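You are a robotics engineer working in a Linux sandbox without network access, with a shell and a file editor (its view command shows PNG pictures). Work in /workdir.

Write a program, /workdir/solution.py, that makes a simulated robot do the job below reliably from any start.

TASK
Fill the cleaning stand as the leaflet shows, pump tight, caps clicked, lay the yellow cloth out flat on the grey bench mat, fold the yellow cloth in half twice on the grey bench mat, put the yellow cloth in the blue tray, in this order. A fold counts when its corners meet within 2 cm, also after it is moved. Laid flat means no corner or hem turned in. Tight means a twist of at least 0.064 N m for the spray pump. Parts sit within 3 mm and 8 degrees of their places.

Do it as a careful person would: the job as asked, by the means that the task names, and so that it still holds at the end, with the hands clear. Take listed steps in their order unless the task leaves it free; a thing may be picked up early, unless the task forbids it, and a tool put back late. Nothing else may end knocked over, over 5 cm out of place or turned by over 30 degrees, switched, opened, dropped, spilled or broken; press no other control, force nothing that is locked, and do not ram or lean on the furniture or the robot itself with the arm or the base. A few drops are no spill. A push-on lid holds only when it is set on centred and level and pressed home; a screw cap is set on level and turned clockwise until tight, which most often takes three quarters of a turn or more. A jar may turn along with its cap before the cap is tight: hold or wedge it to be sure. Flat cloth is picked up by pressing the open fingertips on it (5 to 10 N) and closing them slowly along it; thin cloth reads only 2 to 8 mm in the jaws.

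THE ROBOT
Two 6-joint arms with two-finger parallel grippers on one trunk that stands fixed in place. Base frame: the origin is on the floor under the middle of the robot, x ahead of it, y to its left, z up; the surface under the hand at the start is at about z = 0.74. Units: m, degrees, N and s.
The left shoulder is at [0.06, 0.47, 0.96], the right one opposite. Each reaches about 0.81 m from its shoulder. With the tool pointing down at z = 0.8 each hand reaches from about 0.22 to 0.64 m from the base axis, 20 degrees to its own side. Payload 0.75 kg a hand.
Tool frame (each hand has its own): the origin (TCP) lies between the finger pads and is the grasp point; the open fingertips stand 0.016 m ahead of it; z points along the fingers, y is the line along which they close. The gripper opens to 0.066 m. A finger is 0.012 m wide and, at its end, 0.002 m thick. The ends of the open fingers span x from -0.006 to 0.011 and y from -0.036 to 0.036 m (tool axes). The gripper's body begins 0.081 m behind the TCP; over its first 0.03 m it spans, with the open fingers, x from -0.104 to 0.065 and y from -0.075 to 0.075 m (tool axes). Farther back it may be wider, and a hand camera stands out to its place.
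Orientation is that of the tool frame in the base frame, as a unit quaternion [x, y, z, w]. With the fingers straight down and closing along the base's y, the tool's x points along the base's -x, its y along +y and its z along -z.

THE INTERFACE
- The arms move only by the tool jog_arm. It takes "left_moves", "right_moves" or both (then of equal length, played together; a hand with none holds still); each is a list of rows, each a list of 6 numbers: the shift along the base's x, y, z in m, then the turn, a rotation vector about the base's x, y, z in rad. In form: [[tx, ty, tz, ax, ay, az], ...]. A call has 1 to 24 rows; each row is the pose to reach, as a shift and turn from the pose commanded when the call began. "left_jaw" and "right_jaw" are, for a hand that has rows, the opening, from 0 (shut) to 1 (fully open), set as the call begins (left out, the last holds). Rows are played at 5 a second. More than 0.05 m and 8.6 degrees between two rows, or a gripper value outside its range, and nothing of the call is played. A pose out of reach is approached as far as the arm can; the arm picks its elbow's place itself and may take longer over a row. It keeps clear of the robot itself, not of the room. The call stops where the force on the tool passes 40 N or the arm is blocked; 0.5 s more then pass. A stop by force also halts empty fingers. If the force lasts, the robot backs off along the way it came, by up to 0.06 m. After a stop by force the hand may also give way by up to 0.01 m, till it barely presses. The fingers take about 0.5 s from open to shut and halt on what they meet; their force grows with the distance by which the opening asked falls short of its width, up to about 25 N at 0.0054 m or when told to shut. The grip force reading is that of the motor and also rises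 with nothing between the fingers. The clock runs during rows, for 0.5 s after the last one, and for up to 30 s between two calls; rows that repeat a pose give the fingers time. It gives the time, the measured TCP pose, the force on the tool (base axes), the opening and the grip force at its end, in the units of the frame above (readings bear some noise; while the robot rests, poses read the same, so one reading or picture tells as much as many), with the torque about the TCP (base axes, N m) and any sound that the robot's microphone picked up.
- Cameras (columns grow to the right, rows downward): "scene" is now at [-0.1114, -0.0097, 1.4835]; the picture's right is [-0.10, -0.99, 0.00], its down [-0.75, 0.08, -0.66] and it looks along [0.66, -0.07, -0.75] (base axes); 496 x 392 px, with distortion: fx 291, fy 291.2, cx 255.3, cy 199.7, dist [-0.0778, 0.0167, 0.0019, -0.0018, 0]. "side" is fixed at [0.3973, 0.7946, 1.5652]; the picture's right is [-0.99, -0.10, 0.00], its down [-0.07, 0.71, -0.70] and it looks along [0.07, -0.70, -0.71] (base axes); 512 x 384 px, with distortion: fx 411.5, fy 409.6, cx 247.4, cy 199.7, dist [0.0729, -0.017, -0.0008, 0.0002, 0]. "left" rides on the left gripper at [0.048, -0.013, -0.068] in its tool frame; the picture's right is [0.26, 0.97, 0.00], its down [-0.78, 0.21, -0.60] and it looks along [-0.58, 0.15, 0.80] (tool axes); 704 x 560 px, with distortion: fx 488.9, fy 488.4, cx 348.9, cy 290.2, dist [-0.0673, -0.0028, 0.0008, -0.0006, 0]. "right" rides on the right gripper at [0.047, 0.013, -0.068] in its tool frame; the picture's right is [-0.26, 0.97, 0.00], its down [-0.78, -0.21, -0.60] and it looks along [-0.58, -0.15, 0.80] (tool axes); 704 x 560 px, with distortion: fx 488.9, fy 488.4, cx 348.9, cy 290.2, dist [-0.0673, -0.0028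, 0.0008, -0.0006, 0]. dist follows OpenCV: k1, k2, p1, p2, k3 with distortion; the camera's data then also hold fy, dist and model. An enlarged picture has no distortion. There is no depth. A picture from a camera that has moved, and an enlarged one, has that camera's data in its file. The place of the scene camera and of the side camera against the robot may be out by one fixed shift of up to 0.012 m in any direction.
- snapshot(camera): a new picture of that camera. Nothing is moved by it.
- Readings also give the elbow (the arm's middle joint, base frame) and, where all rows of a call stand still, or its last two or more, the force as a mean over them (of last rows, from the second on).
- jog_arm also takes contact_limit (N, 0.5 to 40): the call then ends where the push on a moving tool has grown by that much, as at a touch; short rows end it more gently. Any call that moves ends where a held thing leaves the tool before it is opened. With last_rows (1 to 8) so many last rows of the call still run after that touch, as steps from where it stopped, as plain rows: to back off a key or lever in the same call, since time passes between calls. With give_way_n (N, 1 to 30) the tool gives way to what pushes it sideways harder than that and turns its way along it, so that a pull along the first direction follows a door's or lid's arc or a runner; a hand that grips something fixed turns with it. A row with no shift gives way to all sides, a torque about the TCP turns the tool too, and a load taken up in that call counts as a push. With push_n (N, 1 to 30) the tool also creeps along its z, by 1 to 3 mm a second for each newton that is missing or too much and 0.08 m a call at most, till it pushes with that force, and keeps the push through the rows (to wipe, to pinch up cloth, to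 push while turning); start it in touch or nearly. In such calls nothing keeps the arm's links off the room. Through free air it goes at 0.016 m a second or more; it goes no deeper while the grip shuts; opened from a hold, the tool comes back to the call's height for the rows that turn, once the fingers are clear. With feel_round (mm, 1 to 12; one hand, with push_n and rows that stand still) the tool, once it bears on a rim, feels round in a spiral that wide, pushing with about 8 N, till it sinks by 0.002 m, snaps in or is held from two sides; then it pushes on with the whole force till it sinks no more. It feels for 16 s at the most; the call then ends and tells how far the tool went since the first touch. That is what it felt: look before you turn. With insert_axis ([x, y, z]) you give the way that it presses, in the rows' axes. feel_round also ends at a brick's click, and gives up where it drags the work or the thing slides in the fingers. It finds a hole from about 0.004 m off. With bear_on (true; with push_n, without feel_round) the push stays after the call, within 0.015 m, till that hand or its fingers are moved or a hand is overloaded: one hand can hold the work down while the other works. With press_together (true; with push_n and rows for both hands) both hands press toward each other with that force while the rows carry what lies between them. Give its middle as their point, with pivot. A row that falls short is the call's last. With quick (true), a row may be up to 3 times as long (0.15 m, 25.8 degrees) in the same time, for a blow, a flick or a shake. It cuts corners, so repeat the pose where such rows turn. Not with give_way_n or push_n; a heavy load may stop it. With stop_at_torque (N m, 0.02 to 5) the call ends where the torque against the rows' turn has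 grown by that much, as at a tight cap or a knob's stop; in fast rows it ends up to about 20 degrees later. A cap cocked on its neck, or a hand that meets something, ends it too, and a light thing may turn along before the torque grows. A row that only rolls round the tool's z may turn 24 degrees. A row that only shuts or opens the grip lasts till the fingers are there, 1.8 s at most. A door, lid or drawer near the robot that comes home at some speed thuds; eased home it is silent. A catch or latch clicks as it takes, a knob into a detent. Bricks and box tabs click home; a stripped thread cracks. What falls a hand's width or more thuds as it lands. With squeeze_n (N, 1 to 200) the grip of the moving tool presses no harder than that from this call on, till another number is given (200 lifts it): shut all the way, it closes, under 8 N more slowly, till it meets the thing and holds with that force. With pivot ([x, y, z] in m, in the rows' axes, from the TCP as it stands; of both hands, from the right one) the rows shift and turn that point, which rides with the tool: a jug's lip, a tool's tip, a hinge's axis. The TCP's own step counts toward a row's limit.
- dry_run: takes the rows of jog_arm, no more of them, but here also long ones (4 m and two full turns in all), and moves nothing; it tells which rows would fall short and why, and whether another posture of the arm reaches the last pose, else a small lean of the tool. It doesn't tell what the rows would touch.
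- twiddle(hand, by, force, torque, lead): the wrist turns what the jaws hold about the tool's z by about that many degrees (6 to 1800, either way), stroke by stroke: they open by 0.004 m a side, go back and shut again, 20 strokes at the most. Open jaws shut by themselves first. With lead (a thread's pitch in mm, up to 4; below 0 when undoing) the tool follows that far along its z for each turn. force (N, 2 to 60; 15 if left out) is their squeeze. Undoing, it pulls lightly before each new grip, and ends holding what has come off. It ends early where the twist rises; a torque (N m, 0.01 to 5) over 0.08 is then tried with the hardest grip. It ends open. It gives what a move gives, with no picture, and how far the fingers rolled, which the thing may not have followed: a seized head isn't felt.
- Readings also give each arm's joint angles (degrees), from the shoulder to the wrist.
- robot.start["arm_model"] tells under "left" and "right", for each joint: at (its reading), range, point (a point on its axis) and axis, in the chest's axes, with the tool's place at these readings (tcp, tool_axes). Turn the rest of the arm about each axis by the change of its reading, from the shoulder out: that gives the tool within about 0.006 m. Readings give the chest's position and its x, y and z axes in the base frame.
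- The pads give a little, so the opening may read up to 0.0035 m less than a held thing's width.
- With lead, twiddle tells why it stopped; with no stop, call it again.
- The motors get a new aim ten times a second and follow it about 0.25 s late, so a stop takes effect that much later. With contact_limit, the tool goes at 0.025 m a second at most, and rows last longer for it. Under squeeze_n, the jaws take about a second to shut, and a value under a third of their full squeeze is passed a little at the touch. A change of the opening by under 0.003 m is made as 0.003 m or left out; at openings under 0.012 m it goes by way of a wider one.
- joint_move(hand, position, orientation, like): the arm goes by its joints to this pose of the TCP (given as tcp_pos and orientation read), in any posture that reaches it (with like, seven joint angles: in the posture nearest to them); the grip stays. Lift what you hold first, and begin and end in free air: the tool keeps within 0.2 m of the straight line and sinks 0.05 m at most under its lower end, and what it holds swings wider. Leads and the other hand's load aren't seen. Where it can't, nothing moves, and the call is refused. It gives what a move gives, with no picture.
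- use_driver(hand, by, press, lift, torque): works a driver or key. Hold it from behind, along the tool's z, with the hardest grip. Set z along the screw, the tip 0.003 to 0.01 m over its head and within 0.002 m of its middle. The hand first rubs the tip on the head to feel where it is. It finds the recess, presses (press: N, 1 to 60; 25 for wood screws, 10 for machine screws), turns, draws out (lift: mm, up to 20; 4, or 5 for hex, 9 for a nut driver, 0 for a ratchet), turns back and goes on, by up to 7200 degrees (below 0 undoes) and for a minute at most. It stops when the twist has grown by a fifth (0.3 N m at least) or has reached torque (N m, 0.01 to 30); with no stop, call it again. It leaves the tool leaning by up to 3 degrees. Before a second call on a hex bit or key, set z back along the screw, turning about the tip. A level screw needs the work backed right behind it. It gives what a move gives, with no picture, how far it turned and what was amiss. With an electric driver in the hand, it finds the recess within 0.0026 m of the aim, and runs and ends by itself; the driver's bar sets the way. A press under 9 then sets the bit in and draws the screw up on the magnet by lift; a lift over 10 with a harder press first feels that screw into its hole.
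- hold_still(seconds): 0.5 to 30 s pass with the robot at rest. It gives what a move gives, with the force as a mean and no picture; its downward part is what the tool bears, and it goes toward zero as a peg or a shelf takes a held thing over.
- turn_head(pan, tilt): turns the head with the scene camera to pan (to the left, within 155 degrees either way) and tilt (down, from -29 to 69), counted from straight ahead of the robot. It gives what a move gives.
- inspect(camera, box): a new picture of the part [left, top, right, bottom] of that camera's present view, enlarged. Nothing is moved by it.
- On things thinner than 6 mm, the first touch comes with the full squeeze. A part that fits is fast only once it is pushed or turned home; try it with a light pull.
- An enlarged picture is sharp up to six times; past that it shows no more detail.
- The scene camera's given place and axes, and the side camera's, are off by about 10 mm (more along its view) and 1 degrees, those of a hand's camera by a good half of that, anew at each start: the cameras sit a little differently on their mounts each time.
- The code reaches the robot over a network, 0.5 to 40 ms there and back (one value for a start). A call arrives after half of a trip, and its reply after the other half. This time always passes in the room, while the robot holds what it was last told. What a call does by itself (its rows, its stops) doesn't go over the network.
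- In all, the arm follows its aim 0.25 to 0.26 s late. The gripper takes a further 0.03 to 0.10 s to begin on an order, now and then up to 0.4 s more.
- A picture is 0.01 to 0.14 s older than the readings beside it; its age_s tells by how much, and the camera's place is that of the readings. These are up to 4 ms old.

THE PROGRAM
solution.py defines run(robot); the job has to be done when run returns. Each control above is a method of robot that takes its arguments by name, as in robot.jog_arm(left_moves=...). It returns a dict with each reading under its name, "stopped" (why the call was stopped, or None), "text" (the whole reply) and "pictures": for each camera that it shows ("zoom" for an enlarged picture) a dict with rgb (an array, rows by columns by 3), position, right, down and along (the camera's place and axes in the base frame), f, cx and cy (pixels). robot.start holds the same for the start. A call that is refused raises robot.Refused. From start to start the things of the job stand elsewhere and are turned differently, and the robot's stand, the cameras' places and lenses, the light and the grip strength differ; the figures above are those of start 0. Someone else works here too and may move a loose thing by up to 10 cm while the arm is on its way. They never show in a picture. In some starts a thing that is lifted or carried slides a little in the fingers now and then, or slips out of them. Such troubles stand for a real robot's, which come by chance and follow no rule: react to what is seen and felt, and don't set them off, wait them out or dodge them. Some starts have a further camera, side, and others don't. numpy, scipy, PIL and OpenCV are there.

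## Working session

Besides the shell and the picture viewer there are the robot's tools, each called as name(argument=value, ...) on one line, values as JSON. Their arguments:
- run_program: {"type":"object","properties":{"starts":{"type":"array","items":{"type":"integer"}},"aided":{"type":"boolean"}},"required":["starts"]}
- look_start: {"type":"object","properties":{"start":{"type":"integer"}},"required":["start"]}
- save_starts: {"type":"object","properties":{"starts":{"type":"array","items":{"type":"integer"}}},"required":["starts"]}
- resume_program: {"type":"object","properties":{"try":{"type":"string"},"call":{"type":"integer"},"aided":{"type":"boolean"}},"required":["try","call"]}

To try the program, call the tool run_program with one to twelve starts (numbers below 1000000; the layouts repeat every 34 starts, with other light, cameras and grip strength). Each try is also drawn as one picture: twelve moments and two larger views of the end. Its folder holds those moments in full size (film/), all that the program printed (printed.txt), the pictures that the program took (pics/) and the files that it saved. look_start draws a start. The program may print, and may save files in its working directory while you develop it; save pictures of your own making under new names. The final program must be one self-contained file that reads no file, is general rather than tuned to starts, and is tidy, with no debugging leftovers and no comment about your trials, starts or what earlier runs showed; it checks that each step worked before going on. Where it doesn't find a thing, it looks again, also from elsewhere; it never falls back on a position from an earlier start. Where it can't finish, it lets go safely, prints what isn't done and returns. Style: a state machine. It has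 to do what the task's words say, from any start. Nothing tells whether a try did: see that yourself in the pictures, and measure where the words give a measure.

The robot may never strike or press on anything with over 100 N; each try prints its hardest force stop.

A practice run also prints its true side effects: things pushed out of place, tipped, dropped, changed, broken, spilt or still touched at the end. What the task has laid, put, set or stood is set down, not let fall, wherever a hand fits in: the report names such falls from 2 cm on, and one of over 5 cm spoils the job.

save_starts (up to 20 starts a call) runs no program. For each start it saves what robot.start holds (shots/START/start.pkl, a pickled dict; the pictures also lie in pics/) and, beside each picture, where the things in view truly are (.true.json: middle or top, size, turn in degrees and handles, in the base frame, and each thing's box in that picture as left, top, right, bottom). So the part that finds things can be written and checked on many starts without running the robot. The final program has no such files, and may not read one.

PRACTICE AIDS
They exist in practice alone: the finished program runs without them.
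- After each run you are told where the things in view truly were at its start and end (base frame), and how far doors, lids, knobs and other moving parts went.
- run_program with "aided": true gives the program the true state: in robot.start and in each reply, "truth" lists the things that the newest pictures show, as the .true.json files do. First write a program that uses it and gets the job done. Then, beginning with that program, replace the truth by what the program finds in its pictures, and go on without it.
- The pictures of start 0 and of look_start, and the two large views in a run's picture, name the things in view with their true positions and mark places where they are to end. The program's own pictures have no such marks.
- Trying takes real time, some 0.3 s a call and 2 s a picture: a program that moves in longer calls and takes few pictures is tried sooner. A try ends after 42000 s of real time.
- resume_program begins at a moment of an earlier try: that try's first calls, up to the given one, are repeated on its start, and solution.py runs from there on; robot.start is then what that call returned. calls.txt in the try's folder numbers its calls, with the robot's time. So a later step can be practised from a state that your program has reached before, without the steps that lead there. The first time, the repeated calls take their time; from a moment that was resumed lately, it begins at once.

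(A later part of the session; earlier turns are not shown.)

```bash
cd /workdir; cat parts/p50_shapes.py parts/p60_see.py
```

```text
# ---------------------------------------------------------------- shapes and their edges

def ring(centre, radius, spacing):
    """Points and tangents of a level circle."""
    a = np.linspace(0, 2 * np.pi, max(14, int(2 * np.pi * radius / spacing)), endpoint=False)
    out = np.c_[np.cos(a), np.sin(a), 0 * a]
    return centre + radius * out, np.cross(UP, out)


def line(start, end, spacing):
    count = max(1, int(round(length(end - start) / spacing)))
    return start + np.outer((np.arange(count) + 0.5) / count, end - start), np.tile(unit(end - start), (count, 1))


def joined(curves):
    return tuple(np.concatenate(part) for part in zip(*curves))


class Turned:
    """A round thing, given in mm as (radius, height) from foot to top, with circles marked on it."""

    def __init__(self, profile, marks=(), spacing=2.0):
        profile = np.array(profile, float) * MM
        self.profile = np.r_[[[0, profile[0, 1]]], profile, [[0, profile[-1, 1]]]]
        self.marks = np.reshape(marks, (-1, 2)) * MM
        self.spacing = spacing * MM
        self.radius, self.height = profile.max(0)
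        steps = unit(np.diff(self.profile, axis=0))
        self.normals = np.c_[steps[:, 1], -steps[:, 0]]

    def radius_at(self, z):
        r, heights = self.profile[1:-1].T
        return np.interp(z, heights + 1e-7 * np.arange(len(r)), r, left=-1, right=-1)

    def skin(self):
        heights = np.linspace(1e-4, self.height - 1e-4, int(self.height / 0.012) + 2)
        return np.concatenate([ring(UP * z, self.radius_at(z), 1)[0] for z in heights])

    def distance(self, points):
        """Roughly how far points, in the thing's own axes, lie outside it."""
        r, z = np.hypot(points[..., 0], points[..., 1]), points[..., 2]
        rough = np.hypot(np.maximum(r - self.radius, 0), z - np.clip(z, 0, self.height))
        near = rough < 0.025
        if near.any():
            flat, start, step = np.c_[r[near], z[near]][:, None], self.profile[:-1], np.diff(self.profile, axis=0)
            share = np.clip(((flat - start) * step).sum(-1) / (step * step).sum(-1), 0, 1)
            outside = np.where(r[near] < self.radius_at(z[near]), -1, 1)
            rough[near] = length(flat - start - share[..., None] * step).min(-1) * outside
        return rough

    def hides(self, points, eye):
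        """Which points lie behind the thing as seen from the eye."""
        rays = unit(eye - points)
        middle = np.einsum("ij,ij->i", [0, 0, self.height / 2] - points, rays)
        steps = np.linspace(-1, 1, 60) * np.hypot(self.height / 2, self.radius) + middle[:, None]
        probe = points[:, None] + rays[:, None] * np.maximum(steps, 0.001)[..., None]
        return (np.hypot(probe[..., 0], probe[..., 1]) < self.radius_at(probe[..., 2]) - 0.25 * MM).any(1)

    def edges(self, eye):
        """Points and tangents of the outline and the creases that show from the eye."""
        curves, reach = [], np.hypot(eye[0], eye[1])

        def facing(points, k):
            return np.einsum("ij,ij->i", unit(points * [1, 1, 0]) * self.normals[k, 0] + UP * self.normals[k, 1],
                             eye - points) > 0

        for k, ((r0, z0), (r1, z1), (out, up)) in enumerate(zip(self.profile, self.profile[1:], self.normals)):
            if abs(out * r0 - up * (eye[2] - z0)) < out * reach:
                side = np.arccos((out * r0 - up * (eye[2] - z0)) / (out * reach))
                for way in (heading(bearing(eye) + side), heading(bearing(eye) - side)):
                    curves.append(line(way * r0 + UP * z0, way * r1 + UP * z1, self.spacing))
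            if k:
                points, tangents = ring(UP * z0, r0, self.spacing)
                below, above = facing(points, k - 1), facing(points, k)
                shown = below | above if self.normals[k - 1] @ self.normals[k] < 0.5 else below ^ above
                curves.append((points[shown], tangents[shown]))
        points, tangents = joined(curves + [ring(UP * z, r, self.spacing) for r, z in self.marks])
        shown = ~self.hides(points, eye)
        return points[shown], tangents[shown]


class Slab:
    """A box with rounded upright corners that stands on its origin, with chamfered holes in its top; in mm."""

    CHAMFER = 1.0 * MM

    def __init__(self, size, corner, holes=(), spacing=3.0):
        self.size, self.corner, self.spacing = np.array(size, float) * MM, corner * MM, spacing * MM
        self.holes = np.reshape(holes, (-1, 3)) * MM
        self.radius, self.height = length(self.size[:2]) / 2, self.size[2]

    def distance(self, points):
        beyond = np.abs(points - UP * self.height / 2) - self.size / 2
        return length(np.maximum(beyond, 0)) + np.minimum(beyond.max(-1), 0)

    def hides(self, points, eye):
        rays = eye - points + 1e-9
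        ends = (np.array([-1, 1])[:, None, None] * (self.size / 2 - MM) + UP * self.height / 2 - points) / rays
        return np.maximum(ends.min(0).max(1), 0) < np.minimum(ends.max(0).min(1), 1)

    def edges(self, eye):
        curves = []
        for x, y, radius in self.holes:
            points, tangents = ring([x, y, self.height - self.CHAMFER], radius, self.spacing / 2)
            lip = (np.cross(tangents, UP) + UP) * self.CHAMFER
            behind_lip = np.einsum("ij,ij->i", eye - points, np.cross(tangents, lip)) > 0
            curves.append((points + lip * behind_lip[:, None], tangents))
        for k in range(4):
            out, along = heading(k * np.pi / 2), heading((k + 1) * np.pi / 2)
            middle, half = out * self.size / 2, along * (self.size / 2 - self.corner)
            for z in (self.height, 0) if (eye - middle) @ out > 0 else (self.height,):
                curves.append(line(middle - half + UP * z, middle + half + UP * z, self.spacing))
        return joined(curves)


class Thing:
    """A shape at a pose."""

    def __init__(self, shape, pose):
        self.shape, self.pose = shape, pose

    def point(self, height):
        return self.pose.world(UP * height)

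    def distance(self, points):
        return self.shape.distance(self.pose.local(points))

    def edges(self, view, others=()):
        """The points of its edges that this view shows, and the edges' normals in the picture."""
        points, tangents = self.shape.edges(self.pose.local(view.pose.p))
        points, tangents = self.pose.world(points), tangents @ self.pose.R.T
        pixels = view.project(points)
        shown = view.shows(pixels, 4)
        shown[shown] = ~self.covered(points[shown], view, others)
        along = unit(view.project(points + tangents * 0.1 * MM) - pixels)
        return points[shown], along[shown, ::-1] * [1, -1]

    def covered(self, points, view, others):
        """Which of these points of it the other things hide."""
        covered = np.zeros(len(points), bool)
        for other in others:
            if other is not self and len(points) and other.in_line_with(self, view.pose.p):
                covered |= other.shape.hides(other.pose.local(points), other.pose.local(view.pose.p))
        return covered

    def in_line_with(self, other, eye):
        spans = [(thing.point(thing.shape.height / 2) - eye, np.hypot(thing.shape.radius, thing.shape.height / 2))
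                 for thing in (self, other)]
        return angle_between(spans[0][0], spans[1][0]) < sum(size / length(way) for way, size in spans)


def gradients(view, blur):
    """The picture's slopes along its columns and rows, in units of its own grain."""
    if ("slopes", blur) not in view.cache:
        tone = cv2.GaussianBlur(np.sqrt(view.rgb.astype(np.float32) + 12), (0, 0), blur)
        slopes = [cv2.Sobel(tone, cv2.CV_32F, *order, ksize=1) for order in ((1, 0), (0, 1))]
        grain = 2.5 * np.median(length(slopes[0][::5, ::5])) + 0.25 / blur
        view.cache["slopes", blur] = [(slope / grain) for slope in slopes]
    return view.cache["slopes", blur]


def edge_strength(view, pixels, normals, blur):
    """How clearly an edge with the given normal runs through each pixel; pixels are (points, tries, 2)."""
    dx, dy = (sample(slope, pixels) for slope in gradients(view, blur))
    nx, ny = normals[:, 0, None, None], normals[:, 1, None, None]
    return np.maximum(length(dx * nx + dy * ny) - 0.7 * length(dx * ny - dy * nx), 0)


def twists(shifts=(), turns=(), about=np.zeros(3)):
    """The ways a thing may have moved, each of one standard error; about is taken from its origin."""
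    return np.array([np.r_[shift, 0, 0, 0] for shift in shifts] + [np.r_[np.cross(about, w), w] for w in turns])


def twisted(pose, twist):
    return Pose(pose.p + twist[:3], turn(twist[3:]) @ pose.R)


def take_best(thing, views, tries, others=(), coarse=1.0 * MM):
    """Give the thing that one of these twists at which its edges show best; returns how well they do."""
    total, count = np.zeros(len(tries)), 8
    for view in views:
        points, normals = thing.edges(view, others)
        if len(points) > 5:
            points, normals = (part[::1 + len(points) // 130] for part in (points, normals))
            blur = 1.0 if coarse < 1.6 * view.pixel_size(thing.pose.p) else 2.5
            turns = Rotation.from_rotvec(tries[:, 3:]).as_matrix()
            moved = np.einsum("tij,nj->nti", turns, points - thing.pose.p) + thing.pose.p + tries[:, :3]
            total += np.tanh(edge_strength(view, view.project(moved), normals, blur) / 2).sum(0)
            count += len(points)
    thing.pose = twisted(thing.pose, tries[total.argmax()])
    return total.max() / count


def fit_edges(thing, views, freedom, others=(), reaches=(3, 1.8, 1.2, 0.9)):
    """Move the thing within its freedom till its edges lie on those in the views.

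    Returns the share of its edges that the views bear out.
    """
    start, amounts = thing.pose, np.zeros(len(freedom))
    for reach in np.array(reaches) * MM:
        rows, misses, weights, borne = [np.zeros((0, len(freedom)))], [[]], [[]], 0
        for view in views:
            points, normals = thing.edges(view, others)
            if len(points) < 6:
                continue
            size, pixels = view.pixel_size(points.mean(0)), view.project(points)
            steps = np.linspace(-1, 1, 21) * max(reach / size, 2.5)
            strength = edge_strength(view, pixels[:, None] + steps[:, None] * normals[:, None], normals, 1.0)
            left, here, right = strength[:, :-2], strength[:, 1:-1], strength[:, 2:]
            peaks = np.where((here >= left) & (here >= right), here, 0)
            pick = np.arange(len(points)), (np.sqrt(peaks) * (1 - 0.6 * (steps[1:-1] / steps[-1]) ** 2)).argmax(1)
            shift = 0.5 * (right - left)[pick] / np.maximum((2 * here - left - right)[pick], 1e-6)
            found = (steps[1:-1][pick[1]] + np.clip(shift, -0.5, 0.5) * (steps[1] - steps[0])) * size
            moves = freedom[:, None, :3] + np.cross(freedom[:, None, 3:], points - thing.pose.p)
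            rows.append(np.einsum("knc,nc->nk", view.project(points + moves * 1e-3) - pixels, normals) * size / 1e-3)
            misses.append(found)
            weights.append(np.tanh(peaks[pick] / 2) ** 2 / (0.4 * MM + 1.5 * size) ** 2)
            borne += np.sum((peaks[pick] > 0.8) & (np.abs(found) < 0.45 * MM + 0.7 * size))
        rows, misses, weights = np.concatenate(rows), np.concatenate(misses), np.concatenate(weights)
        step = np.zeros(len(freedom))
        for _ in range(5):
            weighted = rows.T * weights / (1 + ((misses - rows @ step) / (reach / 3)) ** 2)
            step = np.linalg.solve(weighted @ rows + np.eye(len(freedom)), weighted @ misses - amounts)
        amounts += step
        thing.pose = twisted(start, amounts @ freedom)
    return borne / (len(misses) + 8)


def grid_of(*axes):
    """All sums of one twist from each list."""
    return np.array([sum(choice) for choice in itertools.product(*axes)])


def level_search(reach, step):
    steps = np.arange(-reach, reach + step / 2, step)[:, None]
    return grid_of(steps * np.eye(6)[0], steps * np.eye(6)[1])


# ---------------------------------------------------------------- finding things

HUES = {"blue": (-0.47, 0.36, 0.13), "navy": (-0.25, 0.21, 0.1), "green": (-0.57, -0.42, 0.18),
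        "orange": (0.74, -1.05, 0.25), "red": (0.9, -0.25, 0.22), "wood": (0.25, -0.31, 0.1),
        "yellow": (0.16, -1.0, 0.3)}
CELL = 0.004
CELLS = np.stack(np.meshgrid(np.arange(0.14, 0.76, CELL), np.arange(-0.68, 0.68, CELL), [TABLE], indexing="ij"), -1)[:, :, 0]
MID_BENCH = CELLS[35:120:2, 80:260:2].reshape(-1, 3)


def cell_values(grid, points):
    """The values that a map of the bench's cells has under these points."""
    index = np.clip(np.rint((points[..., :2] - CELLS[0, 0, :2]) / CELL).astype(int), 0, np.array(grid.shape) - 1)
    return grid[index[..., 0], index[..., 1]]


def ramp(values, low, high):
    return np.clip((values - low) / (high - low), 0, 1)


def tones(view):
    """Redness, blueness and brightness of each pixel, as logarithms against the grey mat."""
    if "tones" not in view.cache:
        rgb = cv2.GaussianBlur(view.rgb.astype(np.float32), (0, 0), 0.8)
        pixels = view.project(MID_BENCH)
        seen = view.pick(rgb, pixels[view.shows(pixels)])
        seen = seen[(seen.mean(1) > 70) & (np.ptp(seen, axis=1) < 0.22 * seen.mean(1))]
        mat = np.median(seen, 0) if len(seen) > 20 else np.full(3, 128, np.float32)
        red, green, blue = cv2.split(np.log(rgb / mat + 0.04))
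        view.cache["tones"] = np.dstack([red - green, blue - green, np.maximum(np.maximum(red, green), blue)])
    return view.cache["tones"]


def likeness(tone, colour):
    """How well, from 0 to 1, these tones match that colour."""
    redness, blueness, bright = np.moveaxis(tone, -1, 0)
    if colour in HUES:
        red, blue, spread = HUES[colour]
        off = ((redness - red) ** 2 + (blueness - blue) ** 2) / (2 * spread ** 2)
        return np.exp(-off ** 2) * ramp(bright, -1.5, -1.1)
    tint = np.hypot(redness, blueness)
    if colour == "dark":
        return ramp(bright, -0.35, -0.7) * ramp(tint, 0.5, 0.3)
    brightness = {"white": ramp(bright, 0.08, 0.3), "grey": ramp(bright, -0.7, -0.4),
                  "dim": ramp(bright, 0, -0.2) * ramp(bright, -1.0, -0.7)}
    return brightness[colour] * ramp(tint, 0.2, 0.1)


def votes(views, cells, z, radius, colour):
    """For each of the cells, the share of the views that see that colour at that height over it."""
    total, count = np.zeros(cells.shape[:2]), np.full(cells.shape[:2], 0.1 + 0.02 * len(views))
    for view in views:
        points = cells + UP * z * MM
        if radius:
            points = points + unit((view.pose.p - cells) * [1, 1, 0]) * radius * MM
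        pixels = view.project(points)
        shown = view.shows(pixels, 2)
        total[shown] += likeness(view.pick(tones(view), pixels[shown]), colour)
        count += shown
    return (total / count).astype(np.float32)


def likely_poses(rest, views, allowed, count):
    """The allowed places where a resting thing's colours show best, as (score, pose)."""
    border = int(max(np.hypot(*spot[:2]) for spot in rest.spots + rest.blanks) * MM / CELL) + 2
    window = tuple(slice(max(0, along.min() - border), along.max() + border) for along in np.nonzero(allowed))
    cells, allowed = CELLS[window], allowed[window]
    maps = {kind: votes(views, cells, *kind) for kind in {spot[2:] for spot in rest.spots}}

    def mean_of(spots, yaw):
        shifts = [rot_z(yaw) @ [x, y, 0] * MM / CELL for x, y, *_ in spots]
        return np.mean([cv2.warpAffine(maps[spot[2:]], np.float32([[1, 0, -shift[1]], [0, 1, -shift[0]]]),
                                       allowed.shape[::-1]) for spot, shift in zip(spots, shifts)], 0)

    groups = [[spot for spot in rest.spots if spot[4] == colour] for colour in {spot[4] for spot in rest.spots}]
    scores = np.array([np.prod([mean_of(group, yaw) for group in groups], 0) ** (1 / len(groups))
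                       - mean_of(rest.blanks, yaw) for yaw in rest.yaws])
    best = cv2.GaussianBlur(scores.max(0), (0, 0), 0.8) * allowed
    peaks = np.argwhere((best == ndimage.maximum_filter(best, 7)) & (best > 0.08))
    peaks = peaks[np.argsort(-best[tuple(peaks.T)])[:count]]
    return [(best[i, j], Pose(cells[i, j], rot_z(rest.yaws[scores[:, i, j].argmax()])) * rest.pose) for i, j in peaks]


def colour_share(name, thing, views, others=()):
    """How well a part's bands of colour show where it is supposed to be; None if they are out of sight."""
    found = []
    for view in views:
        for radius, z, colour in PARTS[name].bands:
            centre, axis = thing.point(z * MM), thing.pose.R[:, 2]
            point = (centre + unit(np.cross(axis, np.cross(view.pose.p - centre, axis))) * radius * MM)[None]
            if view.shows(view.project(point), 3)[0] and not thing.covered(point, view, others)[0]:
                found.append(likeness(view.pick(tones(view), view.project(point)), colour)[0])
    return np.mean(found) if found else None


def table_freedom(thing, shift):
    """How a thing that rests on the table may be off its supposed pose."""
    axis = thing.pose.R[:, 2]
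    shifts = np.diag([shift, shift, 1.0 * MM])
    if is_lying(thing):
        return twists(shifts, [UP * 8 * DEG, np.cross(UP, axis) * 2 * DEG], axis * thing.shape.height * 0.6)
    if isinstance(thing.shape, Slab):
        return twists(shifts, [UP * 3 * DEG])
    return twists(shifts, np.eye(3)[:2] * 0.3 * DEG)


def home_in(thing, views, others=(), reach=6 * MM):
    """Fit a resting thing that is known to about that reach; returns the share of its edges that show."""
    take_best(thing, views, level_search(reach, max(1.0 * MM, reach / 7)), others, reach / 3)
    if isinstance(thing.shape, Slab) or is_lying(thing):
        step = min(1.5 * DEG, 1.2 * MM / thing.shape.radius)
        take_best(thing, views, grid_of(yaw_search(thing, 7 * step, step), level_search(2 * MM, 1 * MM)), others)
    return fit_edges(thing, views, table_freedom(thing, 3 * MM), others)


def is_lying(thing):
    return abs(thing.pose.R[2, 2]) < 0.7


def yaw_search(thing, reach, step):
    return twists(turns=np.outer(np.arange(-reach, reach + step / 2, step), UP),
                  about=thing.pose.R[:, 2] * thing.shape.height * 0.7)


def best_heading(thing, pivot, views, others):
    """The lying thing, turned about the pivot to where its edges show best."""
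    choices = [Thing(thing.shape, Pose(pivot, rot_z(yaw)) * thing.pose.shifted(-pivot)) for yaw in np.arange(0, 360, 20) * DEG]
    return max(choices, key=lambda choice: take_best(
        choice, views, grid_of(yaw_search(choice, 10 * DEG, 2.5 * DEG), level_search(3 * MM, 1.5 * MM)), others))


def sharpest(views, point, count):
    """The views that show the point, the sharpest first."""
    showing = [view for view in views if view.shows(view.project(point[None]), 10)[0]]
    return sorted(showing, key=lambda view: view.pixel_size(point))[:count]


def search(shape, rest, views, allowed, others=(), count=3):
    """The best match for a resting thing on the allowed cells, as (colour score, share of edges, thing)."""
    found = []
    for score, pose in likely_poses(rest, views, allowed, count):
        if not found or score > 0.5 * found[0][0]:
            thing = Thing(shape, pose)
            near = sharpest(views, thing.point(shape.height / 2), 5)
            if is_lying(thing):
                thing = best_heading(thing, (pose * rest.pose.inverse()).p, near[:4], others)
            found.append((score, home_in(thing, near, others, 14 * MM if isinstance(shape, Slab) else 6 * MM), thing))
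    return max(found, key=lambda match: match[0] * match[1], default=(0, 0, None))


def find_mat(views):
    """The cells of the grey mat, with what stands on it."""
    grey = (votes(views, CELLS, 0, 0, "grey") > 0.5).astype(np.uint8)
    _, labels, stats, _ = cv2.connectedComponentsWithStats(cv2.morphologyEx(grey, cv2.MORPH_OPEN, np.ones((5, 5))))
    if len(stats) < 2:
        raise Trouble("the grey mat is not in sight")
    cells = np.argwhere(labels == 1 + stats[1:, cv2.CC_STAT_AREA].argmax())
    near = cells[cells[:, 0] < cells[:, 0].min() + 0.25 / CELL]
    mat = np.zeros(grey.shape, bool)
    mat[int(np.percentile(near[:, 0], 0.6)):, near[:, 1].min():int(np.percentile(near[:, 1], 99.8)) + 1] = True
    return mat


def find_leaflet(landmarks, stand, mat, view):
    """The leaflet behind the stand: on the plane of most landmarks there, where the view shows print."""
    points = landmarks[(landmarks[:, 2] > TABLE + 0.03) & (length((landmarks - stand)[:, :2]) < 0.4)] - stand

    def support(plane):
        return np.sum(np.abs(points @ heading(plane[0]) - points[:, 2] * np.tan(LEAFLET_LEAN) - plane[1]) < 0.003)

    yaw, depth = max(itertools.product(np.arange(-30, 31) * DEG, np.arange(0.03, 0.26, 0.003)), key=support)
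    R = rot_z(yaw) @ rot_y(LEAFLET_LEAN - np.pi / 2)
    middle = stand + heading(yaw) * depth + R @ (LEAFLET.size * [0.5, 0, -1])
    sides = np.arange(-0.5, 0.35, 0.003)
    sheet = middle + sides[:, None, None] * R[:, 1] + np.arange(-0.1, 0.08, 0.003)[:, None] * R[:, 0]
    busy = np.tanh(sample(length(np.concatenate(gradients(view, 1.0), 2)), view.project(sheet)) / 3).mean(1)
    busy[sheet[:, 0, 1] > CELLS[mat][:, 1].max() + 0.02] = 0
    side = sides[ndimage.uniform_filter1d(busy, int(LEAFLET.size[1] / 0.003), mode="constant").argmax()]
    leaflet = Thing(LEAFLET, Pose(middle + side * R[:, 1], R))
    take_best(leaflet, [view], twists(np.outer(np.arange(-0.04, 0.02, 0.002), R[:, 1])))
    return leaflet
```

```bash
cd /workdir; cat dev/e4.py dev/e_common.py dev/harness.py dev/mk.py dev/build.py dev/dv.py dev/t_log.py dev/t_plan.py dev/e_cloth.py dev/e3.py; ls runs | tail -40; df -h /workdir
```

```text
exec(open('/workdir/dev/e_common.py').read())
def mount(c,b,F,name):
    while True:
        t0=time.process_time(); tr,direct=F.plan(name)
        note('PLAN',name,tr.hand,direct,'cost %.0f'%tr.cost,'tilt',[round(angle_between(p.R[:,2],-UP)/DEG) for p in (tr.pick.tool,tr.place.tool)],'q',inverse(tr.hand,tr.pick.tool)/DEG,inverse(tr.hand,tr.place.tool)/DEG,'%.1fs'%(time.process_time()-t0))
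        mid=tr.place.tool*tr.grip.held; F.pick(tr); h=F.hand
        if direct: break
        F.travel(tr.place.tool.shifted(UP*0.025)); F.check_hold(); F.refit_load([c.view(h)],b.others())
        goal=F.tool_for(mid)
        c.move(h,goal.shifted(-UP*0.003),0.007); rep(c,h,'  down',goal)
        b.things[name]=Thing(PARTS[name].shape,mid); F.let_go(tr.grip.opening(0.012))
        note('  relay',home_in(b.things[name],[c.view(h)],b.others(name)),tru(name))
    F.travel(tr.place.tool.shifted(UP*(entry_of(name)+0.025))); F.check_hold()
    seat=F.sight_seat(name); goal=F.tool_for(Pose(seat.p,np.eye(3))); foot=F.load.held.p
    over=goal.shifted(UP*(entry_of(name)+0.005))
    c.move(h,over,0.008); rep(c,h,'  over',over); c.settle(h,over,foot); note('  foot err',(F.arm.pose.world(foot)-over.world(foot))*1e3)
    if name=='spray pump':
        over=goal.shifted(UP*0.016); c.move(h,over,0.012); collar=F.load.held.world(UP*0.06); c.settle(h,over,collar); note('  collar err',(F.arm.pose.world(collar)-over.world(collar))*1e3)
    cap='cap' in name
    if S%2:
        c.stay(h,2,push_n=22 if cap else 5,feel_round=3,insert_axis=[0,0,-1])
    else:
        if name!='spray pump':
            mid=goal.shifted(UP*max(entry_of(name)-0.007,0.0)); c.move(h,mid,0.004); rep(c,h,'  mid',mid)
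        c.move(h,goal.shifted(-UP*(0.010 if cap else 0.002)),0.005)
    rep(c,h,'  in',goal)
    F.let_go(tr.grip.opening(0.009))
    th,e=F.inspect_mount(name,seat); b.things[name]=th; b.mounted.add(name); note('  TRUTH',tru(name),tru(MOUNTS[name][0])); save(b)
def screw(c,b,F):
    name='spray pump'; F.use('left'); th=b.things[name]; base=b.things['spray bottle']
    for lean in (0,5,10,15):
        g=Grip(name,lean*DEG,0.0645,0.011); g.held.p[0]-=0.002; g.pad[0]-=0.002; st=F.planner.stance('left',g,Pose(th.point(0.0645)-UP*0.0645,np.eye(3)),(0.014,),0,base='spray bottle'); tool=st.tool
        if tool: break
    note('SCREW lean',lean,inverse('left',tool)/DEG)
    tool=F.hover_over(g,st); F.close_on(g,tool)
    for k in range(2):
        r=c.call('twiddle',hand='left',by=360,force=15,torque=[0.07,0.1,0.15][S%3],lead=2); c.lose_anchor('left'); rep(c,'left','  tw',tool)
        c.view('scene',base.point(0.06),0.07); note('  TRUTH',tru(name),tru('spray bottle'))
    F.let_go(0.036); th,e=F.inspect_mount(name,seat_of(name,base)); b.things[name]=th; save(b)
def exp(robot):
    c,b=begin(robot); F=Fitter(b)
    for name in MOUNTS:
        for attempt in range(2):
            try:
                mount(c,b,F,name)
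                if name=='spray pump': screw(c,b,F)
                break
            except Trouble as t:
                note('TROUBLE',t)
                if F.load: F.let_go(0.06)
                if not F.arm.anchored: c.anchor(F.hand,F.arm.pose.shifted(UP*0.03))
                F.park(); b.refresh()
                if name in b.mounted or name not in b.things: break
    F.park()
import os
S=int(os.getcwd().split('start')[-1])
def rep(c,h,tag='',goal=None):
    a=c.arms[h]; m=(goal or a.pose).offset_to(a.pose)
    note(tag,'p',a.pose.p*1e3,'err',m[:3]*1e3,m[3:]/DEG,'lag',(a.aim-a.q)/DEG,'F',TAP.last.get(h+'_contact_force'),'T',TAP.last.get(h+'_wrist_torque'),'w',a.width)
def begin(robot):
    c=Cell(robot); b=Bench(c)
    for h in HANDS: c.anchor(h,PARKED[h])
    b.survey(); v=c.calibration.values
    note('cal',v[:6]/DEG,v[6:9]/MM,v[12:18]/DEG,v[18:21]/MM,v[24:27]/MM,v[27:]/DEG)
    pickle.dump(v,open('cal.pkl','wb')); save(b)
    for n,t in b.things.items():
        if n in robot.truth and n in PARTS: note('found',n,(t.point(t.shape.height/2)-robot.truth[n]['centre'])*1e3)
    note('missing',set(PARTS)-set(b.things))
    return c,b
def save(b):
    os.makedirs('state',exist_ok=True)
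    pickle.dump(dict(things={n:(t.pose.p,t.pose.R) for n,t in b.things.items()},mounted=b.mounted,mat=b.mat,heap=b.heap,cal=b.cell.calibration.values),open('state/%04d.pkl'%TAP.n,'wb'))
def shape_of(n): return PARTS[n].shape if n in PARTS else FIXTURES[n][0] if n in FIXTURES else POST if n=='post' else LEAFLET
def restore(b,f):
    d=pickle.load(open(f,'rb')); b.things={n:Thing(shape_of(n),Pose(*v)) for n,v in d['things'].items()}; b.mounted=d['mounted']; b.mat=d['mat']; b.heap=d['heap']
    if b.cell: b.cell.calibration.values[:]=d['cal']
def tru(n):
    t=TAP.truth.get(n); return t and (t['centre'],t['tilt'],t['yaw'],t['foot_top_z'])
"""Dev wrapper: logs calls and notes; used as solution.py's helper."""
import pickle,time,re,os,sys,traceback
import numpy as np
np.set_printoptions(precision=2,suppress=True,linewidth=220)
class Tap:
    def __init__(s,robot):
        s.r=robot; s.Refused=robot.Refused; s.start=robot.start; s.n=0; s.t=0; s.f=open('log.pkl','wb'); s.txt=open('notes.txt','w'); s.truth={}; s.t0=time.time(); s.npic=0; s.tag=''
        s.keep('start',{},robot.start)
    def keep(s,name,k,r):
        for t in r.get('truth',[]): s.truth[t['name']]=t
        s.t=r.get('t',s.t); s.last=r
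        e={a:b for a,b in r.items() if a!='pictures'}; e['pics']={c:{a:b for a,b in p.items() if a!='rgb'} for c,p in r['pictures'].items()}; e['n']=s.n; e['args']=k
        if name!='start':
            import cv2
            for c,p in r['pictures'].items():
                os.makedirs('img',exist_ok=True); cv2.imwrite('img/%04d.png'%s.n,p['rgb'][...,::-1],[cv2.IMWRITE_PNG_COMPRESSION,1])
        pickle.dump((name,e),s.f); s.f.flush()
        extra=[l for l in r.get('text','').split('\n') if not re.match(r"(t:|left[_ ]|right[_ ]|chest |head pan|taken|[\d.]+ times|truth)",l) and l.strip()]
        if name!='start' and (extra or r.get('stopped')): s.note('  <',name,r.get('stopped') or '','|',' / '.join(extra)[:300])
    def __getattr__(s,name):
        def f(**k):
            try: r=getattr(s.r,name)(**k)
            except s.Refused as e: s.note('  < REFUSED',name,e); raise
            s.n+=1; s.keep(name,k,r); return r
        return f
    def note(s,*w): print('[%d %.0fs]'%(s.n,s.t),*w,file=s.txt,flush=True)
    def end(s): s.note('END wall %.0f cpu %.0f'%(time.time()-s.t0,time.process_time()))
def read_log(run):
    f=open(run+'/log.pkl','rb'); L=[]
    while True:
        try: L.append(pickle.load(f))
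        except Exception: return L
"""mk.py exp.py -> solution.py = parts + experiment (which defines exp(robot))"""
import sys,build
src=build.source().replace('def run(robot)','def run_job(robot)')
src+='\n\nimport sys,traceback,pickle,time\nsys.path.insert(0,"/workdir/dev")\nfrom harness import Tap\ncv2.setNumThreads(1)\n'+open(sys.argv[1]).read()+'''
def run(robot):
    global note,TAP
    TAP=Tap(robot); note=TAP.note
    try: exp(TAP)
    except Exception: note(traceback.format_exc())
    TAP.end()
'''
open('/workdir/solution.py','w').write(src); compile(src,'solution.py','exec')
import glob,sys
def source(): return ''.join(open(f).read() for f in sorted(glob.glob('/workdir/parts/p*.py'))).rstrip()+'\n'
def load():
    import types
    m=types.ModuleType('sol'); sys.modules['sol']=m
    open('/workdir/out/sol_src.py','w').write(source())
    exec(compile(source(),'/workdir/out/sol_src.py','exec'),m.__dict__); return m
"""offline helpers: views from a run's log"""
import build,pickle,cv2,numpy as np
from harness import read_log
from mont import mont
sol=build.load(); globals().update({k:v for k,v in sol.__dict__.items() if not k.startswith('__')})
class Run:
    def __init__(s,name,cal=None):
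        s.dir='/workdir/runs/'+name; s.L=read_log(s.dir); s.cal=Calibration(); s.cal.values=pickle.load(open(cal or s.dir+'/cal.pkl','rb'))
        s.q=[]; q={}; s.T=[]; T={}; s.w=[]; w={}
        for n,e in s.L:
            for h in HANDS:
                if h+'_tcp_pos' in e: q[h]=read_joints(h,e); w[h]=e[h+'_grip_width']
            for t in e.get('truth',[]): T[t['name']]=t
            s.q.append(dict(q)); s.T.append(dict(T)); s.w.append(dict(w))
    def tool(s,n,h): return forward(h,s.q[n][h]+s.cal.offsets(h))
    def view(s,n):
        e=s.L[n][1]; cam=e['args']['camera']; p=dict(list(e['pics'].values())[0]); p['rgb']=np.ascontiguousarray(cv2.imread(s.dir+'/img/%04d.png'%n)[...,::-1])
        bs=given_pose(p) if cam=='scene' else s.q[n][cam]; return View(p,cam,bs,s.cal.camera_pose(cam,bs))
    def shots(s): return [n for n,(name,e) in enumerate(s.L) if name in('snapshot','inspect')]
def draw(im,v,pts,col=(0,0,255),closed=False,k=1):
    cv2.polylines(im,[np.rint(((v.project(np.asarray(pts))+0.5)*k-0.5)*16).astype(np.int32)],closed,col,1,cv2.LINE_AA,4)
def bgr(v,k=1,g=1):
    im=np.ascontiguousarray((255*(v.rgb[...,::-1]/255)**g).astype(np.uint8)); return im if k==1 else cv2.resize(im,None,fx=k,fy=k,interpolation=cv2.INTER_CUBIC)
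def masked(R,n):
    v=R.view(n); P=[]
    for h in HANDS:
        p=arm_pieces(h,R.q[n][h]+R.cal.offsets(h),R.w[n][h]); P+=p[:6] if h==v.camera else p
    hide_pieces(v,P); return v
def dots(im,v,th,col=(0,0,255),k=1,others=()):
    for p in (v.project(th.edges(v,others)[0])+0.5)*k-0.5: cv2.circle(im,tuple(np.rint(p*16).astype(int)),10,col,-1,cv2.LINE_AA,4)

def shape_of(n): return PARTS[n].shape if n in PARTS else FIXTURES[n][0] if n in FIXTURES else POST if n=='post' else LEAFLET
def restored(f):
    b=Bench(None); d=pickle.load(open(f,'rb')); b.things={n:Thing(shape_of(n),Pose(*v)) for n,v in d['things'].items()}; b.mounted=d['mounted']; b.mat=d['mat']; b.heap=d['heap']; return b
import sys
from dv import *
R=Run(sys.argv[1]); a,b=int(sys.argv[2]),int(sys.argv[3]); h=sys.argv[4] if len(sys.argv)>4 else 'left'
cmd=None
for n,(name,e) in enumerate(R.L):
    k=e['args']
    if name=='joint_move' and k['hand']==h: cmd=Pose(k['position'],Rotation.from_quat(k['orientation']).as_matrix())
    if name=='jog_arm' and h+'_moves' in k:
        m=np.array(k[h+'_moves'][-1]); cmd=Pose(cmd.p+m[:3],turn(m[3:])@cmd.R)
    if a<=n<=b and name not in('snapshot','inspect'):
        got=forward(h,R.q[n][h])
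        print(n,name,len(k.get(h+'_moves',[])),'t %.1f'%e['t'],'cmd q',(inverse(h,cmd)/DEG).round(1),'q',(R.q[n][h]/DEG).round(1),'err',(cmd.offset_to(got)[:3]*1e3).round(1),'F',e[h+'_contact_force'],e.get('stopped') or '')
"""plan the whole stand phase on all layouts, from the true places"""
from dv import *
from tab import truth
import time,sys
np.set_printoptions(precision=0,suppress=True,linewidth=200)
def layout(s):
    T=truth(s); b=Bench(None)
    tr=np.array(T['blue tray']['centre']) if 'blue tray' in T else np.array(T['grey bench mat']['top'])-[0.15,0.31,0]; tr[2]=TABLE
    b.things['stand']=Thing(FIXTURES['stand'][0],Pose(tr+[0.097,0.577,0],rot_z(-np.pi/2))); b.things['tray']=Thing(FIXTURES['tray'][0],Pose(tr,np.eye(3)))
    L=T.get('leaflet',dict(centre=tr+[0.28,0.5,0],yaw=-90)); yaw=(L['yaw']+90)*DEG; R=rot_z(yaw)@rot_y(-70*DEG)
    b.things['leaflet']=Thing(LEAFLET,Pose(at_height(L['centre'],0.8725)-0.048*heading(yaw),R))
    B=T['drilled block']; b.things['block']=Thing(FIXTURES['block'][0],Pose(at_height(B['centre'],TABLE),rot_z(B['yaw']*DEG)))
    b.things['post']=Thing(POST,Pose(at_height(2*np.array(B['centre'])-T['dust brush']['centre'],TABLE),np.eye(3)))
    for n,P in PARTS.items():
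        t=T[n]
        if n=='spray pump':
            p=Pose([0,0,TABLE],rot_z(t['yaw']*DEG))*P.rests[0].pose; p=p.shifted((t['centre']-p.world(UP*0.044))*[1,1,0])
        else: p=Pose(at_height(t['centre'],t['foot_top_z'][0]),np.eye(3))
        b.things[n]=Thing(P.shape,p)
    d=CELLS-tr; b.mat=(d[...,0]>-0.187)&(d[...,1]>-0.13)&(d[...,1]<0.755)
    m=np.zeros(b.mat.shape,np.uint8); C=np.array(T['yellow cloth']['corners']+T['yellow cloth']['own_corners'])
    cv2.fillConvexPoly(m,cv2.convexHull(np.rint((C[:,:2]-CELLS[0,0,:2])/CELL)[:,::-1].astype(np.int32)),1)
    b.heap=np.minimum(0.006*m+ndimage.distance_transform_edt(m)*CELL,0.055); return b,tr
if __name__=='__main__':
  for s in (map(int,sys.argv[1:]) if len(sys.argv)>1 else range(34)):
    b,tr=layout(s); F=Fitter(b); out='%2d %.2f '%(s,tr[1]); t0=time.time(); cur=dict(PARKED)
    for name in MOUNTS:
        out+='| '
        for k in range(3):
            try: t,d=F.plan(name)
            except Trouble as e: out+='FAIL '; d=True; break
            out+='%s%d/%d:%d '%(t.hand[0].upper(),round(angle_between(t.pick.tool.R[:,2],-UP)/DEG),round(angle_between(t.place.tool.R[:,2],-UP)/DEG),t.cost)
            try:
                F.planner.route(t.hand,cur[t.hand],t.pick.tool*HOVER,t.grip.opening(t.pick.gap))
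                F.planner.route(t.hand,t.pick.tool.shifted(UP*0.03),t.place.tool.shifted(UP*(0.025+entry_of(name)*d)),t.grip.width,t.grip)
            except Trouble as e: out+='NOROUTE '
            cur=dict(PARKED); cur[t.hand]=t.place.tool*HOVER
            b.things[name].pose=t.place.tool*t.grip.held
            if d: break
        b.things[name].pose=seat_of(name,b.things[MOUNTS[name][0]])
    print(out,'%.0fs'%(time.time()-t0),flush=True)
exec(open('/workdir/dev/e_common.py').read())
import os
S=int(os.getcwd().split('start')[-1])
TIP=np.array([0.0035,0,0.016])
def tip_floor(R,w):
    pts=np.array([[x,y,16.2] for x in (-1.5,9) for y in (-w*500,w*500)])*MM
    return (pts@R.T)[:,2].min()
def ok(h,P,bend=20):
    q=inverse(h,P); return q[2]>bend*DEG and abs(q[5])<165*DEG and q[4]<120*DEG
def pinch_pose(h,pt,close,w):
    best=None
    for skew in np.array([0,10,-10,20,-20,30,-30,40,-40])*DEG:
        yaw=bearing(close)+np.pi/2+skew
        if heading(yaw)@(pt-SHOULDER[h])<0: yaw+=np.pi
        for tilt in np.arange(0,42,2)*DEG:
            R=tool_down(yaw,tilt); p=pt-R@TIP; p[2]=TABLE-tip_floor(R,w)
            if ok(h,Pose(p,R)):
                cost=tilt+1.5*abs(skew)
                if best is None or cost<best[0]: best=(cost,Pose(p,R),tilt/DEG,skew/DEG)
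                break
    if best: note('pinch',h,pt*100,'tilt,skew',best[2:])
def held_at(h,tip,R):
    ax=np.cross(unit(at_height(tip-SHOULDER[h],0)),UP)
    for t in np.arange(0,100,1)*DEG:
        R2=turn(ax*t)@R; P=Pose(tip-R2@TIP,R2)
        if ok(h,P,24): return P
    raise Trouble('reach %s %s'%(h,tip))
def upright(R): return turn_between(R[:,2],-UP)@R
def carry(c,tips,Rs,step=0.03):
    """tips: {hand: list of waypoints}; Rs: {hand: list of untilted R}"""
    n=len(next(iter(tips.values()))); paths={h:[] for h in tips}
    cur={h:(c.arms[h].pose.world(TIP),upright(c.arms[h].pose.R)) for h in tips}
    for k in range(n):
        m=int(np.ceil(max(max(length(tips[h][k]-cur[h][0])/step,length(rotvec_of(Rs[h][k]@cur[h][1].T))/(7*DEG)) for h in tips)))or 1
        for h in tips:
            a,b=Pose(*cur[h]),Pose(tips[h][k],Rs[h][k])
            for s in np.arange(1,m+1)/m:
                x=a.toward(b,s); paths[h].append(held_at(h,x.p,x.R))
            cur[h]=(b.p,b.R)
    c.follow(paths)
def jaws(c,J,rows=1): c.play({h:[c.arms[h].aim]*rows for h in J},J)
def pinch(c,P,w=0.045,depth=0.002):
    c.move_both({h:p.shifted([0,0,0.12]) for h,p in P.items()},0.045,{h:w for h in P})
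    c.move_both({h:p.shifted([0,0,0.025]) for h,p in P.items()})
    c.move_both({h:p.shifted([0,0,-depth]) for h,p in P.items()},0.012)
    for h in P: rep(c,h,'down')
    jaws(c,{h:w*0.5 for h in P}); jaws(c,{h:0 for h in P},2)
    c.move_both({h:p.shifted([0,0,0.03]) for h,p in P.items()},0.015)
    note('widths',[c.arms[h].width for h in P])
    return all(c.arms[h].width>0.001 for h in P)
def release(c,H,w=0.025):
    jaws(c,{h:w for h in H},2)
    c.move_both({h:c.arms[h].pose.shifted([0,0,0.05]) for h in H},0.025)
    c.move_both({h:held_at(h,c.arms[h].pose.world(TIP)+[0,0,0.1],upright(c.arms[h].pose.R)) for h in H},0.045)
    c.move_both({h:PARK[h] for h in H},0.047)
def look(c,tag,ctr,r=0.22):
    c.shot('scene',c.box_around('scene',ctr,r)); t=TAP.truth['yellow cloth']; C=np.array(t['own_corners'])
    note('LOOK',tag,t['lies_open'],'top',t['top_z'],C.ravel()*100); return C,np.array(t['centre'])
def resume_cell(robot,run):
    import harness
    L=harness.read_log(run); 
    robot.start['pictures']=dict({k:dict(v,rgb=np.zeros((560,704,3),np.uint8) if k in HANDS else np.zeros((392,496,3),np.uint8)) for k,v in L[0][1]['pics'].items()})
    for n,e in L:
        for t in e.get('truth',[]):
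            if t['name'] not in robot.truth: robot.truth[t['name']]=t
    c=Cell(robot); c.calibration.values=pickle.load(open(run+'/cal.pkl','rb')); pickle.dump(c.calibration.values,open('cal.pkl','wb'))
    for h in HANDS: c.anchor(h,PARK[h].shifted([0,0,0.01]))
    c.shot('scene'); return c
exec(open('/workdir/dev/e_cloth.py').read())
def exp(robot):
    c,st=quick_cal(robot); T=robot.truth
    tx,ty=T['blue tray']['centre'][:2]; xn=tx-0.175; yc=ty+0.285; mid=np.array([xn+0.15,yc,0.74])
    c.move_both(PARK); c.call('turn_head',pan=float(np.degrees(bearing(mid+[0.11,0,0]))),tilt=50); c.shot('scene')
    C,ctr=look(c,'begin',mid)
    def spots(C,ctr):
        along=unit(at_height(C[2]-C[3],0)); inw=np.cross(UP,along); inw*=np.sign(inw@(ctr-C[3]))
        return along,inw,C[3]+along*0.018+inw*0.015,C[2]-along*0.018+inw*0.015
    along,inw,a,b=spots(C,ctr)
    PL=pinch_pose('left',a,inw,0.045)
    if PL is None:
        pinch(c,{'right':pinch_pose('right',a,inw,0.045)}); R=upright(c.arms['right'].pose.R)
        carry(c,{'right':[np.array([a[0],a[1]+0.1,0.78]),np.array([xn+0.03,ty+0.38,0.75])]},{'right':[R,rot_z(-0.4)@R]}); release(c,['right'])
        C,ctr=look(c,'moved',mid); along,inw,a,b=spots(C,ctr); PL=pinch_pose('left',a,inw,0.045)
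    good=pinch(c,{'left':PL,'right':pinch_pose('right',b,inw,0.045)}); look(c,'pinched',mid)
    rot=rot_z(wrap(-np.pi/2-bearing(along))); Rs={h:rot@upright(c.arms[h].pose.R) for h in HANDS}
    def both(*pts,step=0.03): carry(c,{h:[np.array([x,yc+s*sp/2,0.74+z]) for x,z,sp in pts] for h,s in zip(HANDS,(1,-1))},{h:[Rs[h]]*len(pts) for h in HANDS},step)
    both((xn+0.14,0.22,0.23),(xn+0.17,0.34,0.25)); jaws(c,{h:0 for h in HANDS},3); look(c,'hang',np.array([xn+0.17,yc,0.93]),0.24)
    for h in HANDS: rep(c,h,'hang')
    both((xn+0.32,0.33,0.258)); both((xn+0.32,0.30,0.258),(xn+0.02,0.02,0.258),(xn+0.015,0.01,0.258),step=0.025)
    look(c,'down',mid); release(c,HANDS); C,ctr=look(c,'laid',mid)
003_start0
004_start0
005_start1
005_start2
005_start7
006_start0
007_start0
007_start18
007_start21
007_start4
007_start7
008_start13
008_start15
008_start17
008_start18
008_start19
008_start25
008_start27
008_start9
009_start0
009_start1
009_start13
009_start15
009_start17
009_start18
009_start2
009_start4
009_start7
009_start9
Filesystem      Size  Used Avail Use% Mounted on
/dev/vda        252G  2.7G   79G   4% /
```

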